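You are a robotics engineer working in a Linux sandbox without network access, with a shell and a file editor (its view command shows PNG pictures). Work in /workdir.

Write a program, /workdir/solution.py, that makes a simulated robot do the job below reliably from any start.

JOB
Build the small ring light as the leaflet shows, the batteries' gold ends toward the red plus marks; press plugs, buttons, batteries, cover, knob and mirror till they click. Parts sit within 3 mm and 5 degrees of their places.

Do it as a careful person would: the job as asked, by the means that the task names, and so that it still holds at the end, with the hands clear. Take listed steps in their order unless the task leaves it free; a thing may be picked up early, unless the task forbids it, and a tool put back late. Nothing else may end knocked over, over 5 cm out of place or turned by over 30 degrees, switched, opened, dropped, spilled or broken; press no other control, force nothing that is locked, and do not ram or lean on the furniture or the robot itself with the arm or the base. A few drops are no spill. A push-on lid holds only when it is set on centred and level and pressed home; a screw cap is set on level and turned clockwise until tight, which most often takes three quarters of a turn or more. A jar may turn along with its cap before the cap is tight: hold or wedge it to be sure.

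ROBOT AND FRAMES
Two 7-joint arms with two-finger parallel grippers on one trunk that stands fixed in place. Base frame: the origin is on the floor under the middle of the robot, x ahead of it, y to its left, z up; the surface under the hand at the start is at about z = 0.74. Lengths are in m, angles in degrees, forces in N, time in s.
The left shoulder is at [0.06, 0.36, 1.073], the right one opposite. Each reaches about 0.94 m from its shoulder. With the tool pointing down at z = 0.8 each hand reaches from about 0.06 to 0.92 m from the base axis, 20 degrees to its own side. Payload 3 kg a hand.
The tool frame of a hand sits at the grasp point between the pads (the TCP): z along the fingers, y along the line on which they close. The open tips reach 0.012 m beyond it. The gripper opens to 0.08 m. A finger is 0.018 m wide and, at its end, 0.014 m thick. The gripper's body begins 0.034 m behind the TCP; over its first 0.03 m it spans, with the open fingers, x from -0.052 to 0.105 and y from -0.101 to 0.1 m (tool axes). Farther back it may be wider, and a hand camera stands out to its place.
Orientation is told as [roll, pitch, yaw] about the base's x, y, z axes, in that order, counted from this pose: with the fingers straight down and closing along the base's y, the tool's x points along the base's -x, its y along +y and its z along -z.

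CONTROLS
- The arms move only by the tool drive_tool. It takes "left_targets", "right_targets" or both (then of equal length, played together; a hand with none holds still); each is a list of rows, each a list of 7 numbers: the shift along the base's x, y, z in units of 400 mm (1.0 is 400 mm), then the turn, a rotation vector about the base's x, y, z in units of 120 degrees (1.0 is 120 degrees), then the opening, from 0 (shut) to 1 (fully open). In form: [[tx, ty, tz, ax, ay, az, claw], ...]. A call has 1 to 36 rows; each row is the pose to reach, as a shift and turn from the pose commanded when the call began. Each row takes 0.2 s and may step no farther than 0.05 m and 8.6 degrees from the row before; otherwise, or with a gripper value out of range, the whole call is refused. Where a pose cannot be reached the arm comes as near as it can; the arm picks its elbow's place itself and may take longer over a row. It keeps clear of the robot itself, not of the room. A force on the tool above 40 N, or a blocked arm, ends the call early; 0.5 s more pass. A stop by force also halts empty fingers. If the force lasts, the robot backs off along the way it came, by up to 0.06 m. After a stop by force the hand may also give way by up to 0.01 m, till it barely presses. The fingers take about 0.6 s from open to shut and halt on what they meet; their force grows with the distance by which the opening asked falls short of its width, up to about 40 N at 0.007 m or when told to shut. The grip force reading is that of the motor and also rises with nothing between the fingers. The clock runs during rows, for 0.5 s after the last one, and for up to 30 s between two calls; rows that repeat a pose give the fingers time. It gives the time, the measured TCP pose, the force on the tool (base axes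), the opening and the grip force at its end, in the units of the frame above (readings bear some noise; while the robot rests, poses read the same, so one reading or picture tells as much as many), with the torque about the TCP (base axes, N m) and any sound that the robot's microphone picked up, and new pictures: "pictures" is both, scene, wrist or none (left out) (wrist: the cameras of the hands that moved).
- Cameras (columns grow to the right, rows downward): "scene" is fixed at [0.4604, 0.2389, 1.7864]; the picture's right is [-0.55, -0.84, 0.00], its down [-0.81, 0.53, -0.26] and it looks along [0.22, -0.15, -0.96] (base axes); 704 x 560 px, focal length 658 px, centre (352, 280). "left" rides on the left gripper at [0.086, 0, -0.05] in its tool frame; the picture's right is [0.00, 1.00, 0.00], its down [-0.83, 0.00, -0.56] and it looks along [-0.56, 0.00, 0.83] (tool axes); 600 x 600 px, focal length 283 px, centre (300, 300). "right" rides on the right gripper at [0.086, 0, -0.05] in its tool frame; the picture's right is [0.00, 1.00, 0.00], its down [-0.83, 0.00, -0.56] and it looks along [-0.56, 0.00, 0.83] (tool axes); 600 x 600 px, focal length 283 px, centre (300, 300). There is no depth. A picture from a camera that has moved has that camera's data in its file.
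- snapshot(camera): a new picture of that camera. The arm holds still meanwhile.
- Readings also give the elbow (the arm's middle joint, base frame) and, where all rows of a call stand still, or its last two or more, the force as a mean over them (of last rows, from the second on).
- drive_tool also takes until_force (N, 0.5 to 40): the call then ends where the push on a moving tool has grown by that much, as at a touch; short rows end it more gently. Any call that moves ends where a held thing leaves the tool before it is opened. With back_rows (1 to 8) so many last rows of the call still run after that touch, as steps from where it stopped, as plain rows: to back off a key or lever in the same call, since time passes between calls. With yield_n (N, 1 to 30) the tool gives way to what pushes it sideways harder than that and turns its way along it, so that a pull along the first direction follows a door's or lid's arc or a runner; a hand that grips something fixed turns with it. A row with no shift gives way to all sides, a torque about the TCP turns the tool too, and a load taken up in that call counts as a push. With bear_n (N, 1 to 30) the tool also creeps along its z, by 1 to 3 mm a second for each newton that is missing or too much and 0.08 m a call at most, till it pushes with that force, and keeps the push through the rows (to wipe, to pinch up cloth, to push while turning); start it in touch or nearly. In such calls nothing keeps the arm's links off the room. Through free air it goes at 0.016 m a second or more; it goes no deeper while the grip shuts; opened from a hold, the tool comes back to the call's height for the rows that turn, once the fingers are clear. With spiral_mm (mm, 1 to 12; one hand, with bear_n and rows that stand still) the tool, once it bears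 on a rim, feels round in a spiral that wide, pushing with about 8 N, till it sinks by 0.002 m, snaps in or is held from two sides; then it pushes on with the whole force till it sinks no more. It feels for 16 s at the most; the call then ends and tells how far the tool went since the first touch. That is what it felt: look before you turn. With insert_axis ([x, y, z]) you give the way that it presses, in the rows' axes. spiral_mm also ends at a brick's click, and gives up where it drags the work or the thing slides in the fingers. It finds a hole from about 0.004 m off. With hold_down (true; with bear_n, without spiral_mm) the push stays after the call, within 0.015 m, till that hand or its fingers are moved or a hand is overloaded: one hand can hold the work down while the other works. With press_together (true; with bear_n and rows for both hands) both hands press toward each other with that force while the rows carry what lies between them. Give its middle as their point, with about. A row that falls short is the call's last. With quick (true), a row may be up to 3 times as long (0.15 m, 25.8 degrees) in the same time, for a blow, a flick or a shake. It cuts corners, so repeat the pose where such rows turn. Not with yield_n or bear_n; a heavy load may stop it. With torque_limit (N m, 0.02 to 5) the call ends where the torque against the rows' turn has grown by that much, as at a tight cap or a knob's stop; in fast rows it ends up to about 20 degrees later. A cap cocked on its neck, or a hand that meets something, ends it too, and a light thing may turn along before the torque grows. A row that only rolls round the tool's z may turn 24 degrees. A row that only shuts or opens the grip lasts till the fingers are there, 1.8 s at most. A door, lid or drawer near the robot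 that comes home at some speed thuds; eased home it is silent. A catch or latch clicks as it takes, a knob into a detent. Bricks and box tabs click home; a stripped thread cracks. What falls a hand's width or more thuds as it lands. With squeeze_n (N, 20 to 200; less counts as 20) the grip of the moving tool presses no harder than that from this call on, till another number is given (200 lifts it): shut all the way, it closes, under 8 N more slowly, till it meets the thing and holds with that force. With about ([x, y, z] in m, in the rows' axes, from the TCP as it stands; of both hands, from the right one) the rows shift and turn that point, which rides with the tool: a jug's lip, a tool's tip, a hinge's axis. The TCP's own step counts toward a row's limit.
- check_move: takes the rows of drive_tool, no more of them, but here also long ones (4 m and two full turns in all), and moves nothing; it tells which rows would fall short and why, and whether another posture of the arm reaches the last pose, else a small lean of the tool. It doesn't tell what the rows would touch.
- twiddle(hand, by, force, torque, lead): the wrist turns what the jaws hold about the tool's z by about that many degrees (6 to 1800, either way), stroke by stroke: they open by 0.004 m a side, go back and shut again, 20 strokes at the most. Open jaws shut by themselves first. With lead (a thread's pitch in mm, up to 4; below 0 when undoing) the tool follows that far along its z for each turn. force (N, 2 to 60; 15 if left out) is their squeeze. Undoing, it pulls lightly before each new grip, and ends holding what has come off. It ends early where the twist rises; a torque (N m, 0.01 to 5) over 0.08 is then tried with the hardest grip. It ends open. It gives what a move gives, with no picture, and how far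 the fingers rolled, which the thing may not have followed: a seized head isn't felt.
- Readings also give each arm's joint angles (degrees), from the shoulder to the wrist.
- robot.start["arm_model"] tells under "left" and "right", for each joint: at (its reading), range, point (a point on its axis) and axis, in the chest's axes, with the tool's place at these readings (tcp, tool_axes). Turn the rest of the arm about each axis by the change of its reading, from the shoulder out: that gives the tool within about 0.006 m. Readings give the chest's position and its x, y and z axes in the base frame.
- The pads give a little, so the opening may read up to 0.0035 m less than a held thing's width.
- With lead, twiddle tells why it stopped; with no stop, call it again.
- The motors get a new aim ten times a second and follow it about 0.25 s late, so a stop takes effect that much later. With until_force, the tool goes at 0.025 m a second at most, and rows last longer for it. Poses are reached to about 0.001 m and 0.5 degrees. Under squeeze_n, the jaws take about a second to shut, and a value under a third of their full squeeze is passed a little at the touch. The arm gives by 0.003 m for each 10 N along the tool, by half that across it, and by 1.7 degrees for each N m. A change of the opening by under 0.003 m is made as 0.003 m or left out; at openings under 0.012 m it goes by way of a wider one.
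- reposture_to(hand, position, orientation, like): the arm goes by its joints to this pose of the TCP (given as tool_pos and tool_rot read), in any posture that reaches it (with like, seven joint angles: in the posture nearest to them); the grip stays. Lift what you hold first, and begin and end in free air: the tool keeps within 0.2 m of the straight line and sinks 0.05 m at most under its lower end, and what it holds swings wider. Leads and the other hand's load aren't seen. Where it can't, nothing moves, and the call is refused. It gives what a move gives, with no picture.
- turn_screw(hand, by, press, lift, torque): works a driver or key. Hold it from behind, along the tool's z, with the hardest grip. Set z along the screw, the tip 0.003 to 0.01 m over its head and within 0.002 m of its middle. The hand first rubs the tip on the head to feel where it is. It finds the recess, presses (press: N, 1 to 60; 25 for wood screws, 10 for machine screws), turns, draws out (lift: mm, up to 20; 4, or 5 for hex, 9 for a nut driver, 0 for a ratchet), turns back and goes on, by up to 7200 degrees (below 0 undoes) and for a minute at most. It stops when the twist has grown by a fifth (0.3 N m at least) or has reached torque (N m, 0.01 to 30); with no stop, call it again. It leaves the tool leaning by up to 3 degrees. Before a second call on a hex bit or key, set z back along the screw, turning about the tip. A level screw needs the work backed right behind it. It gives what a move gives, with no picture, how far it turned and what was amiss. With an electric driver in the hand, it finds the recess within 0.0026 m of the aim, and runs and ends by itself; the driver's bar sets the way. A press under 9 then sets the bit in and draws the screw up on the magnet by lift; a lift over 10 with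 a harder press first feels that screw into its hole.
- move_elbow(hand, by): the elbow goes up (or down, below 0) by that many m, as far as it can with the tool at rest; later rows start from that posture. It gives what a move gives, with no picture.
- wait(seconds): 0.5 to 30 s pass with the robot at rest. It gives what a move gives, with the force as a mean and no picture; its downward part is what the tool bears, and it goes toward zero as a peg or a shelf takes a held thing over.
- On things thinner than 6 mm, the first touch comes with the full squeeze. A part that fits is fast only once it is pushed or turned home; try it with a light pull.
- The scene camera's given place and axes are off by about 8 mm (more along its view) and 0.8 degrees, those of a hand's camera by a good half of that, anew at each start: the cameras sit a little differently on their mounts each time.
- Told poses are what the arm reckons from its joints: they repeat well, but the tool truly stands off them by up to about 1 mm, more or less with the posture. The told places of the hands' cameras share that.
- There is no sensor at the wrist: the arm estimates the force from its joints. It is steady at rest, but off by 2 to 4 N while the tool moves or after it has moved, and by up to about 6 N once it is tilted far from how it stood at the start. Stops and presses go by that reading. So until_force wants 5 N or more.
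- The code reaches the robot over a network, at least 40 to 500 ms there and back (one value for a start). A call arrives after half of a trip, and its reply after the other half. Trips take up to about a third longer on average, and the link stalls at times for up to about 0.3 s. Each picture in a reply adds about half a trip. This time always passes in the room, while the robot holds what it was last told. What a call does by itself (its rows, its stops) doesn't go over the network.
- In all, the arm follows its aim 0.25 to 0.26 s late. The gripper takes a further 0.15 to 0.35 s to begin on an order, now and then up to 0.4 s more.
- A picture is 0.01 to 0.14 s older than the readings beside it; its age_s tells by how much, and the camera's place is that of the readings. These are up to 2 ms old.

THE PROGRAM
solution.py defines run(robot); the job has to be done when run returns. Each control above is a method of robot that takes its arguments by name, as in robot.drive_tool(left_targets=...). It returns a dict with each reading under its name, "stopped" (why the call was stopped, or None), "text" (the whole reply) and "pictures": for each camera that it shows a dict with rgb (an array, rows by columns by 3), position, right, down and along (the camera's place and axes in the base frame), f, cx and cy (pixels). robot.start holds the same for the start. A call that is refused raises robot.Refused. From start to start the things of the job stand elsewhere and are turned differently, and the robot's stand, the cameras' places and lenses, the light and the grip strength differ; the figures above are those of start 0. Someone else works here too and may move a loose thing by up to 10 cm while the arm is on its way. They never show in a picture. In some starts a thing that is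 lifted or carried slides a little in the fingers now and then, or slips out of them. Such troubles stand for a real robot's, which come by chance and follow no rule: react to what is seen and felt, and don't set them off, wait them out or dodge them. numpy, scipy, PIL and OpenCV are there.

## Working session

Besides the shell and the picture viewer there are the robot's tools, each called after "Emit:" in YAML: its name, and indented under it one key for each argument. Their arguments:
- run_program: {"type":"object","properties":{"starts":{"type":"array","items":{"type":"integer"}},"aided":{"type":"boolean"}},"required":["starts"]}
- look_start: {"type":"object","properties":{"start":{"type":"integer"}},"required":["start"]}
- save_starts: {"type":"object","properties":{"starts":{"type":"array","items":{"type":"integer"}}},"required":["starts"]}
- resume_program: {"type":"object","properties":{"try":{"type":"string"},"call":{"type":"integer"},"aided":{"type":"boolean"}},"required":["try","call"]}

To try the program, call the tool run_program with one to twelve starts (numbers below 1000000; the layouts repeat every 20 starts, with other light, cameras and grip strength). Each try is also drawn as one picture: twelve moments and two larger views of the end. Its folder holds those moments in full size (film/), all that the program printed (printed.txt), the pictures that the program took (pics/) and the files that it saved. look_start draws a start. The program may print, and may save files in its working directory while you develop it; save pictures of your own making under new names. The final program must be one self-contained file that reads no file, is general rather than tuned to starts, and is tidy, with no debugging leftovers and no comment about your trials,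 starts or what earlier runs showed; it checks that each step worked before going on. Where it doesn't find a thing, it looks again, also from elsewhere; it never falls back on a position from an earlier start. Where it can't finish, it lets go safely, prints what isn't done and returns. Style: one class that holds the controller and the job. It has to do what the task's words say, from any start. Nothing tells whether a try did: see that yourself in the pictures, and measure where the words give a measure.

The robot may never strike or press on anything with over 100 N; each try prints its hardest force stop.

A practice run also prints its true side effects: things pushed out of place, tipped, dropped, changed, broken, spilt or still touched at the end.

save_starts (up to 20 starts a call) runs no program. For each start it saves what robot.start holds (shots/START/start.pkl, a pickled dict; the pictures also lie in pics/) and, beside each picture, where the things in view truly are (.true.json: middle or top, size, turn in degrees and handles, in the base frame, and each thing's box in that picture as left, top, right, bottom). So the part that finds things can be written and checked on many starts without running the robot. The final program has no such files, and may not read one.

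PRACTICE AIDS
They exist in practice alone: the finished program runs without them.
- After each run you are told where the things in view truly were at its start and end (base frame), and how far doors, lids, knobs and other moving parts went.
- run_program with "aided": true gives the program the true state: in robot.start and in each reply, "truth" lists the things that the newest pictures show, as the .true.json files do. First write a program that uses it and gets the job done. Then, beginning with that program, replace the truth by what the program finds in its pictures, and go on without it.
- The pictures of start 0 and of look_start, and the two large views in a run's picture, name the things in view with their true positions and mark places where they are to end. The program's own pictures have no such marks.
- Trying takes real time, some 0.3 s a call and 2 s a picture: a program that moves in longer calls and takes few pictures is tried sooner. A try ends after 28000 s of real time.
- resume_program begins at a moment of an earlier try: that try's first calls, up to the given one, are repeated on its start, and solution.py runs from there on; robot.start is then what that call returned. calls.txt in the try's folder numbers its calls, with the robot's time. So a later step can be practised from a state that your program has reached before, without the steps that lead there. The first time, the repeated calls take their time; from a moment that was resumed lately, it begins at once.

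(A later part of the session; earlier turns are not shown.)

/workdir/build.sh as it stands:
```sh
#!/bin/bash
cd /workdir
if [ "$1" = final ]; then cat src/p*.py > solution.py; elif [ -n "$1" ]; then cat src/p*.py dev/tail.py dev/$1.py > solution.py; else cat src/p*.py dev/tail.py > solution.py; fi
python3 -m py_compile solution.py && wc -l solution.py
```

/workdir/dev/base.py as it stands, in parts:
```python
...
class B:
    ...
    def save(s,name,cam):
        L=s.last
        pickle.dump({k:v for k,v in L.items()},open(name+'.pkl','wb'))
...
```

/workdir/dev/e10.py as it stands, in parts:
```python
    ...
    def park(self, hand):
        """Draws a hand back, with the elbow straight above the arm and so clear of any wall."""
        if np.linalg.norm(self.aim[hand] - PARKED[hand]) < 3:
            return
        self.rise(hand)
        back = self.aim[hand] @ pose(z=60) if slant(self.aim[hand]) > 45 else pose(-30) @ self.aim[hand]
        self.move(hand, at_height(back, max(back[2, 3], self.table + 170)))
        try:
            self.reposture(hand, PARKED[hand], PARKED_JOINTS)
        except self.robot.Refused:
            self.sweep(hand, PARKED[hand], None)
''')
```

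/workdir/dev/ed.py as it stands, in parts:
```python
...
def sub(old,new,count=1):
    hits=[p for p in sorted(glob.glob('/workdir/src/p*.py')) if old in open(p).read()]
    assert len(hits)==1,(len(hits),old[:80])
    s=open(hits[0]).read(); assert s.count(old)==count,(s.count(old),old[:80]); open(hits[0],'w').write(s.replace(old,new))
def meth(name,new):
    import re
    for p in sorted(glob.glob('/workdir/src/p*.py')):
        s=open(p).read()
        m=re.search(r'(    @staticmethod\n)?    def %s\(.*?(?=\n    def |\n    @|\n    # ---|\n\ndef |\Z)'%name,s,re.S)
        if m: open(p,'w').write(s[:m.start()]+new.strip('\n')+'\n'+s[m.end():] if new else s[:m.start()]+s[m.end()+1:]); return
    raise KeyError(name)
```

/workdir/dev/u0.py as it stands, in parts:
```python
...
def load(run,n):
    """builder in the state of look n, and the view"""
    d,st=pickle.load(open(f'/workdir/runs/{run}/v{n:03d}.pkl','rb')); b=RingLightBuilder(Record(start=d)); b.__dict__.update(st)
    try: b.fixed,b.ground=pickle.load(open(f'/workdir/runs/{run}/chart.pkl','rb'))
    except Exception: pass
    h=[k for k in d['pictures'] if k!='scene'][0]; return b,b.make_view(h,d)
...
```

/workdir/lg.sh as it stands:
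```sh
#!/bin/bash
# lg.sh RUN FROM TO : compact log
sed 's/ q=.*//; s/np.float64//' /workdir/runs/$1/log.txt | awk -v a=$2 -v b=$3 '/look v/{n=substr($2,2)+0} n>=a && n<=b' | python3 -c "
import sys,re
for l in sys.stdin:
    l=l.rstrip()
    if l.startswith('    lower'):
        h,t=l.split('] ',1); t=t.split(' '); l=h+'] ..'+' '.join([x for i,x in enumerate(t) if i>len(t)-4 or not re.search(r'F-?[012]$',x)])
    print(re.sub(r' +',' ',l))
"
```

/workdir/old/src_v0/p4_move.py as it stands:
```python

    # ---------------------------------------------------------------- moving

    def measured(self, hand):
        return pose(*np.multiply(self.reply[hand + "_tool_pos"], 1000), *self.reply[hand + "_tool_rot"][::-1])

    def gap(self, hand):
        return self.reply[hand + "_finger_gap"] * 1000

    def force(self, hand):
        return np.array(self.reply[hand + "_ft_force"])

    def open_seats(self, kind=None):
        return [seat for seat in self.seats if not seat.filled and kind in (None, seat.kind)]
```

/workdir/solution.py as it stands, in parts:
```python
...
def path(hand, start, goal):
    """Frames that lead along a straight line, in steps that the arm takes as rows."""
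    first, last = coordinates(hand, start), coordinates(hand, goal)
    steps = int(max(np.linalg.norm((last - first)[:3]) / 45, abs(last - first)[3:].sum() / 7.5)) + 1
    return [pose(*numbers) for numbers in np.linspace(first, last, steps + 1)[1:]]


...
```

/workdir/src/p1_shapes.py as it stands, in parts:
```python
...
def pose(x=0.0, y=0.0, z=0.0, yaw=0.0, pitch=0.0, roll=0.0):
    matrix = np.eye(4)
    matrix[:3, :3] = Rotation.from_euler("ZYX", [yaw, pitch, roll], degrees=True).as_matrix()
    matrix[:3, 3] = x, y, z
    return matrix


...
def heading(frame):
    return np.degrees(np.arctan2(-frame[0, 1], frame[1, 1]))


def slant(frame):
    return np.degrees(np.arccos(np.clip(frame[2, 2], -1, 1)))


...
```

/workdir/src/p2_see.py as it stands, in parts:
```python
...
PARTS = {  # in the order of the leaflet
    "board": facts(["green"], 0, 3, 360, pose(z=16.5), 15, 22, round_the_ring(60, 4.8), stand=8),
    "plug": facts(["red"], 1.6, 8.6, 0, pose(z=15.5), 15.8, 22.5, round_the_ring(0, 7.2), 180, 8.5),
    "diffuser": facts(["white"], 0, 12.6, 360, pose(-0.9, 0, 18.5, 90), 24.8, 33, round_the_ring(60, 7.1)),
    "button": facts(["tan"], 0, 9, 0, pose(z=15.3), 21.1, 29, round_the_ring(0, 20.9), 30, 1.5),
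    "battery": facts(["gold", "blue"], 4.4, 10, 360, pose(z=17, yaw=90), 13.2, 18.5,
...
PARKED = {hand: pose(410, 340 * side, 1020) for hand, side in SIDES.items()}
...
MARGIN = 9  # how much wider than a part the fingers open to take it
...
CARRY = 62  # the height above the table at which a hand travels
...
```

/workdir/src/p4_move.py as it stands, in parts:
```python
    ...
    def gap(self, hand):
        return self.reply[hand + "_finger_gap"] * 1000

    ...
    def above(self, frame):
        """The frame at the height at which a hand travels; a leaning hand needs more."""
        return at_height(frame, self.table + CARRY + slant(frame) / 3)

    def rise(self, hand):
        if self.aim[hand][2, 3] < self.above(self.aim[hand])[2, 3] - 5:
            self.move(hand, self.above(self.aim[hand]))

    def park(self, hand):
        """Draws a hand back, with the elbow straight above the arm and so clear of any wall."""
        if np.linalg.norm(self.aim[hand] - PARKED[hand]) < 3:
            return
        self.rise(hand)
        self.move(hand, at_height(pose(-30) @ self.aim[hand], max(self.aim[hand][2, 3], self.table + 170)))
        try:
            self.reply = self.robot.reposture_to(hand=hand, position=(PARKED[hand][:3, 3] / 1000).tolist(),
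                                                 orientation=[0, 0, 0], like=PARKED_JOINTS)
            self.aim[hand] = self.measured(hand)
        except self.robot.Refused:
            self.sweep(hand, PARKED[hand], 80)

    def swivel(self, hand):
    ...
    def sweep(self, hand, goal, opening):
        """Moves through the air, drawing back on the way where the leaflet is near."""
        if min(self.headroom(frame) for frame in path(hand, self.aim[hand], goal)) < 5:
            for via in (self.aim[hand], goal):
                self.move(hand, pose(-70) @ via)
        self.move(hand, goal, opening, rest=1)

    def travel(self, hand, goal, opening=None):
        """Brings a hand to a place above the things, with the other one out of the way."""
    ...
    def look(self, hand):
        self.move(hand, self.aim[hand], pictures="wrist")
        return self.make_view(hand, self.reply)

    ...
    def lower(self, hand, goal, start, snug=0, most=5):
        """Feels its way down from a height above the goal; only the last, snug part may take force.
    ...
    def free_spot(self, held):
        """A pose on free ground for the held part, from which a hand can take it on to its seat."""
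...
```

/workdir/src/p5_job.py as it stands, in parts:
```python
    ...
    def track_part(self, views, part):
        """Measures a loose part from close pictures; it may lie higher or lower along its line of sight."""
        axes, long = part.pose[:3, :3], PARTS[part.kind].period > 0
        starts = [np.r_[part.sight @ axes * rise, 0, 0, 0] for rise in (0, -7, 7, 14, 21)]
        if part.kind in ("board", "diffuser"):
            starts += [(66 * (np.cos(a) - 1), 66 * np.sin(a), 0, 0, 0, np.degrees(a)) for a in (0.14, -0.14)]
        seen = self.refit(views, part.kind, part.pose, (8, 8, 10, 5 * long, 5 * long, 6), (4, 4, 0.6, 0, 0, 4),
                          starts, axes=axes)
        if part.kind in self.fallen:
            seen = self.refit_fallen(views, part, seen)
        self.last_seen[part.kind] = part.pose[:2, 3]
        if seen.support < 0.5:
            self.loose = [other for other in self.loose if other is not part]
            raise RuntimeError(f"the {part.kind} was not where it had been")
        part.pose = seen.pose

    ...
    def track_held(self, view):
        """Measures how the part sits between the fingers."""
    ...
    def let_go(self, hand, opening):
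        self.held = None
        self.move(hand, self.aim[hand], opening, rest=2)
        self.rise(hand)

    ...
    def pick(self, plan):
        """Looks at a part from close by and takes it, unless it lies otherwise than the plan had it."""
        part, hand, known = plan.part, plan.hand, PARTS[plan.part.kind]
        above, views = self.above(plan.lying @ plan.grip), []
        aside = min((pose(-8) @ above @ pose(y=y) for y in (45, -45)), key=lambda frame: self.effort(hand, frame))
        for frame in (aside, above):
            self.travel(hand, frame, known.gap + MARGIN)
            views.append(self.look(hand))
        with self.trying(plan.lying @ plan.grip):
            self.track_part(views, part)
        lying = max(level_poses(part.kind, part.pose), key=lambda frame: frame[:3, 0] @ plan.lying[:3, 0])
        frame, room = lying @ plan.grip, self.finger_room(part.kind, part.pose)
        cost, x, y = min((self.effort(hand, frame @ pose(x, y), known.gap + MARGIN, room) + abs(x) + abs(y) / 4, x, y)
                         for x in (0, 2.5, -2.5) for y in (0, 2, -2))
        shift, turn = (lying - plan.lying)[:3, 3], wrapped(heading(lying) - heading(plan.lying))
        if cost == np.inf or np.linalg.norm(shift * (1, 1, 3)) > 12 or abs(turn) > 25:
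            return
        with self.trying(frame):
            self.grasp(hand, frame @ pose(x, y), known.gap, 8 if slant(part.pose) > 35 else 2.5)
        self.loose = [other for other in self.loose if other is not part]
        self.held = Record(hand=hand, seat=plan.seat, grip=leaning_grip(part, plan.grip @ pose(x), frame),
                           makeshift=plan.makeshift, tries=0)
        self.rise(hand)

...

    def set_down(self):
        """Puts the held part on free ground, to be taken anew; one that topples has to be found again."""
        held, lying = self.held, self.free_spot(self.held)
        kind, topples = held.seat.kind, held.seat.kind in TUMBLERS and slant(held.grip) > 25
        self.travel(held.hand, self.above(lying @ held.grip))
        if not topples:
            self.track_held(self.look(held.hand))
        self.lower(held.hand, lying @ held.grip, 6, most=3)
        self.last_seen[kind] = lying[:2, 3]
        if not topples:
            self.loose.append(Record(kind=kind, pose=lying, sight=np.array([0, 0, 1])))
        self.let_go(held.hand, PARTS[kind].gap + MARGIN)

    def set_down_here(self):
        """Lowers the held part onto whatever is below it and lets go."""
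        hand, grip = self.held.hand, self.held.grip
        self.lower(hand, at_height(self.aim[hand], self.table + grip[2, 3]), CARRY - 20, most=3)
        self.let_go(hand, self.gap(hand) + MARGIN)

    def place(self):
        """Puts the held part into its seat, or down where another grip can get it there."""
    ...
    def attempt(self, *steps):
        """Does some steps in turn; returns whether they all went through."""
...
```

```bash
cd /workdir; ./lg.sh 023_start92 1 999 | grep -n "DROP\|TROUBLE" | cut -c1-200; ./lg.sh 023_start92 1 999 | awk '/DROP cover/{f=1} f' | cut -c1-200 | head -50; tail -8 runs/023_start92/printed.txt
```

```text
15:TROUBLE the pictures of the housing do not agree advance>survey>calibrate
82:DROP board [551.2 169.6 802.0 y57.0 s0.0] [549.8 145.6 801.6 y64.2 s0.3] in housing [33.09 57.04] gap 0.0
83:TROUBLE DROP board advance>place>travel>sweep
129:DROP plug [578.3 126.5 802.0 y-0.6 s0.0] [585.7 91.3 801.4 y4.1 s0.4] in housing [65.53 -0.24] gap 0.0
130:TROUBLE DROP plug advance>place>travel>sweep
144:TROUBLE a finger landed on something advance>pick>grasp>grasp
274:DROP mirror [520.2 86.1 802.0 y34.9 s0.0] [519.5 85.9 801.8 y34.8 s0.3] in housing [-0.74 -0.17] gap 0.0
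275:TROUBLE DROP mirror advance>place>travel>sweep
311:DROP cover [414.3 35.2 802.0 y5.8 s0.0] [407.7 77.5 802.0 y5.2 s0.1] in housing [-111.95 -0.28] gap 0.0
312:TROUBLE DROP cover advance>place>travel>sweep
327:TROUBLE a finger landed on something advance>pick>grasp>grasp
334:TROUBLE a finger landed on something advance>pick>grasp>grasp
341:TROUBLE a finger landed on something advance>pick>grasp>grasp
348:TROUBLE a finger landed on something advance>pick>grasp>grasp
355:TROUBLE a finger landed on something advance>pick>grasp>grasp
362:TROUBLE a finger landed on something advance>pick>grasp>grasp
369:TROUBLE a finger landed on something advance>pick>grasp>grasp
376:TROUBLE a finger landed on something advance>pick>grasp>grasp
383:TROUBLE a finger landed on something advance>pick>grasp>grasp
DROP cover [414.3 35.2 802.0 y5.8 s0.0] [407.7 77.5 802.0 y5.2 s0.1] in housing [-111.95 -0.28] gap 0.0
TROUBLE DROP cover advance>place>travel>sweep
 park right swivel 26 -> 11
 look v104 left [372.4 105.9 910.0 y-39.0 s0.3] t=1098.7 from look_at
 find cover [369.8 5.0 743.7 y-0.1 s0.0] 1.31
PLAN cover left cost 1.0 at [369.8 5.0 758.5 y-0.1 s0.0] makeshift False cpu 0.0
 look v105 left [362.8 49.9 801.8 y-0.1 s0.3] t=1103.2 from pick
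 look v106 left [370.1 5.0 801.4 y-0.1 s0.3] t=1106.2 from pick
 refit cover in track_part [369.9 0.5 737.9 y-0.2 s0.0] step [ 0.13 -4.47 -5.77 0. -0. -0.07] sup 0.59
 FALLEN [369.9 0.5 737.9 y-0.2 s0.0] up [-0. -0. 1.] sup 0.59
PLAN cover left cost 54.0 at [369.9 0.5 752.7 y-0.2 s0.0] makeshift False cpu 0.0
 look v107 left [362.4 45.0 802.0 y-0.1 s0.3] t=1112.7 from pick
 look v108 left [370.3 0.9 801.9 y-0.1 s0.3] t=1115.7 from pick
 refit cover in track_part [370.3 1.0 737.8 y-0.1 s0.0] step [ 0.43 0.46 -0.07 -0. -0. 0.03] sup 0.51
 FALLEN [371.9 2.2 736.7 y3.8 s7.5] up [-0.06 -0.11 0.99] sup 0.60
 grasp off [ 0.02 -0.69 6.49] gap 72.0 F [-1.6 -1.9 1.8] grip 0.0
TROUBLE a finger landed on something advance>pick>grasp>grasp
PLAN cover left cost 175.1 at [371.7 1.7 751.4 y3.8 s0.0] makeshift False cpu 0.0
 look v109 left [360.9 46.8 802.1 y3.6 s0.2] t=1128.2 from pick
 look v110 left [371.1 1.6 801.7 y3.6 s0.2] t=1131.2 from pick
 refit cover in track_part [371.6 2.0 736.5 y3.8 s7.5] step [-0.35 -0.13 -0.16 -0. 0. -0.01] sup 0.55
 FALLEN [371.6 2.0 736.5 y3.8 s7.5] up [-0.06 -0.11 0.99] sup 0.55
 grasp off [ 0.16 -0.56 6.79] gap 72.0 F [-1.2 -1.7 1.8] grip 0.2
TROUBLE a finger landed on something advance>pick>grasp>grasp
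PLAN cover left cost 200.1 at [371.3 1.6 751.2 y3.8 s0.0] makeshift False cpu 0.0
 look v111 left [360.7 47.2 802.0 y3.6 s0.2] t=1143.0 from pick
 look v112 left [371.3 1.8 802.0 y3.6 s0.2] t=1146.0 from pick
 refit cover in track_part [372.1 2.1 736.4 y3.8 s7.5] step [ 0.46 0.03 -0.14 0. -0. 0.01] sup 0.55
 FALLEN [372.1 2.1 736.4 y3.8 s7.5] up [-0.06 -0.11 0.99] sup 0.55
 grasp off [-0.01 0.27 6.89] gap 72.0 F [-1. -1.4 2. ] grip 0.1
TROUBLE a finger landed on something advance>pick>grasp>grasp
PLAN cover left cost 225.1 at [371.8 1.6 751.1 y3.8 s0.0] makeshift False cpu 0.0
 look v113 left [360.5 46.5 802.2 y3.6 s0.2] t=1158.0 from pick
 look v114 left [371.7 1.7 801.9 y3.7 s0.3] t=1160.9 from pick
 refit cover in track_part [372.0 2.0 736.1 y3.8 s7.5] step [-0.08 -0.12 -0.32 0. 0. -0.06] sup 0.60
 FALLEN [372.0 2.0 736.1 y3.8 s7.5] up [-0.06 -0.11 0.99] sup 0.60
 grasp off [ 0.25 -0.14 7.23] gap 72.0 F [-2.9 -0.5 2.4] grip 0.4
TROUBLE a finger landed on something advance>pick>grasp>grasp
PLAN cover left cost 250.1 at [371.8 1.5 750.8 y3.8 s0.0] makeshift False cpu 0.0
 look v115 left [360.9 46.0 802.1 y3.7 s0.3] t=1172.5 from pick
 look v116 left [371.9 1.6 802.0 y3.7 s0.3] t=1175.5 from pick
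 refit cover in track_part [372.0 2.0 736.1 y3.7 s7.5] step [ 0. -0.04 0.05 -0. -0. -0.05] sup 0.57
 FALLEN [372.0 2.0 736.1 y3.7 s7.5] up [-0.06 -0.11 0.99] sup 0.57
 grasp off [-0.16 -0.5 6.89] gap 71.8 F [-2.9 -2.6 1.8] grip 0.0
TROUBLE a finger landed on something advance>pick>grasp>grasp
PLAN cover left cost 275.1 at [371.8 1.5 750.8 y3.7 s0.0] makeshift False cpu 0.0
 look v117 left [361.0 46.4 802.3 y3.6 s0.3] t=1187.1 from pick
 look v118 left [372.0 2.0 802.1 y3.6 s0.3] t=1190.1 from pick
 refit cover in track_part [372.2 2.4 735.9 y3.8 s7.5] step [ 0.19 0.42 -0.32 0. -0. 0.1 ] sup 0.58
 FALLEN [372.2 2.4 735.9 y3.8 s7.5] up [-0.06 -0.11 0.99] sup 0.58
T: a finger landed on something
T: a finger landed on something
T: a finger landed on something
T: a finger landed on something
T: a finger landed on something
T: a finger landed on something
T: a finger landed on something
Not done: cover.
```

```bash
cd /workdir; ls runs/023_start92 | head -8; python3 - <<'E'
import pickle,sys
from PIL import Image
sys.path.insert(0,'/workdir')
import types
import solution
class U(pickle.Unpickler):
    def find_class(self,m,n):
        try: return super().find_class(m,n)
        except Exception: return getattr(solution,n)
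ims=[]
for n in (104,106):
    r,st=U(open(f'runs/023_start92/v{n}.pkl','rb')).load()
    ims.append(Image.fromarray(r['pictures']['left']['rgb'].astype('uint8')))
W=Image.new('RGB',(1200,600)); W.paste(ims[0],(0,0)); W.paste(ims[1],(600,0)); W.save('tmp/v.png')
E
grep -n -i "force\|stop" runs/023_start92/calls.txt | head
```

```text
calls.txt
chart.pkl
film
film.png
log.txt
pics
printed.txt
solution.py
```

View /workdir/tmp/v.png

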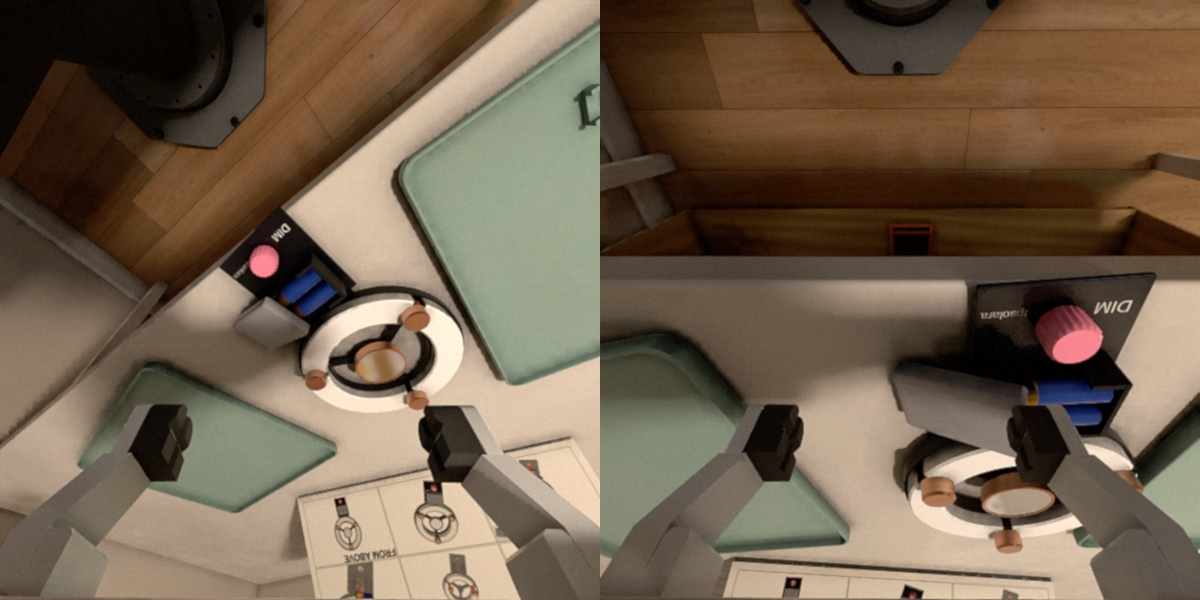

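```bash
cd /workdir; mkdir -p old/src_b; cp src/* old/src_b/; cd dev; cat ed.py; cat > e16.py <<'E'
from ed import *
sub('''            self.sweep(hand, PARKED[hand], 80)
''','''            self.sweep(hand, PARKED[hand], None)
''')
sub('''        if seen.support < 0.5:
            self.loose = [other''','''        if seen.support < 0.5 or seen.pose[2, 3] < self.table - 3:
            self.loose = [other''')
sub('''8 if slant(part.pose) > 35 else 2.5)''','''8 if slant(part.pose) > 12 else 2.5)''')
meth('set_down','''    def set_down(self):
        """Puts the held part on free ground, to be taken anew; one that topples has to be found again."""
        held, lying = self.held, self.free_spot(self.held)
        kind, topples = held.seat.kind, slant(held.grip) > 24
        self.travel(held.hand, self.above(lying @ held.grip))
        if not topples:
            self.track_held(self.look(held.hand))
        self.last_seen[kind] = lying[:2, 3]
        if not self.attempt(lambda: self.lower(held.hand, lying @ held.grip, 6, most=3)):
            return self.set_down_here()
        if not topples:
            self.loose.append(Record(kind=kind, pose=lying, sight=np.array([0, 0, 1])))
        self.let_go(held.hand, PARTS[kind].gap + MARGIN)
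''')
meth('set_down_here','''    def set_down_here(self):
        """Lowers the held part with a level hand onto whatever is below it, and lets go."""
        hand = self.held.hand
        self.rise(hand)
        self.lower(hand, pose(*self.aim[hand][:2, 3], self.table + 15, heading(self.aim[hand])), CARRY - 20, most=3)
        self.let_go(hand, self.gap(hand) + MARGIN)
''')
E
python3 e16.py; cd ..; ./build.sh; grep -n "def sweep" -A7 src/p4_move.py
```

```text
import glob
def sub(old,new,count=1):
    hits=[p for p in sorted(glob.glob('/workdir/src/p*.py')) if old in open(p).read()]
    assert len(hits)==1,(len(hits),old[:80])
    s=open(hits[0]).read(); assert s.count(old)==count,(s.count(old),old[:80]); open(hits[0],'w').write(s.replace(old,new))
def meth(name,new):
    import re
    for p in sorted(glob.glob('/workdir/src/p*.py')):
        s=open(p).read()
        m=re.search(r'(    @staticmethod\n)?    def %s\(.*?(?=\n    def |\n    @|\n    # ---|\n\ndef |\Z)'%name,s,re.S)
        if m: open(p,'w').write(s[:m.start()]+new.strip('\n')+'\n'+s[m.end():] if new else s[:m.start()]+s[m.end()+1:]); return
    raise KeyError(name)
1322 solution.py
61:    def sweep(self, hand, goal, opening):
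62-        """Moves through the air, drawing back on the way where the leaflet is near."""
63-        if min(self.headroom(frame) for frame in path(hand, self.aim[hand], goal)) < 5:
64-            for via in (self.aim[hand], goal):
65-                self.move(hand, pose(-70) @ via)
66-        self.move(hand, goal, opening, rest=1)
67-
68-    def travel(self, hand, goal, opening=None):
```

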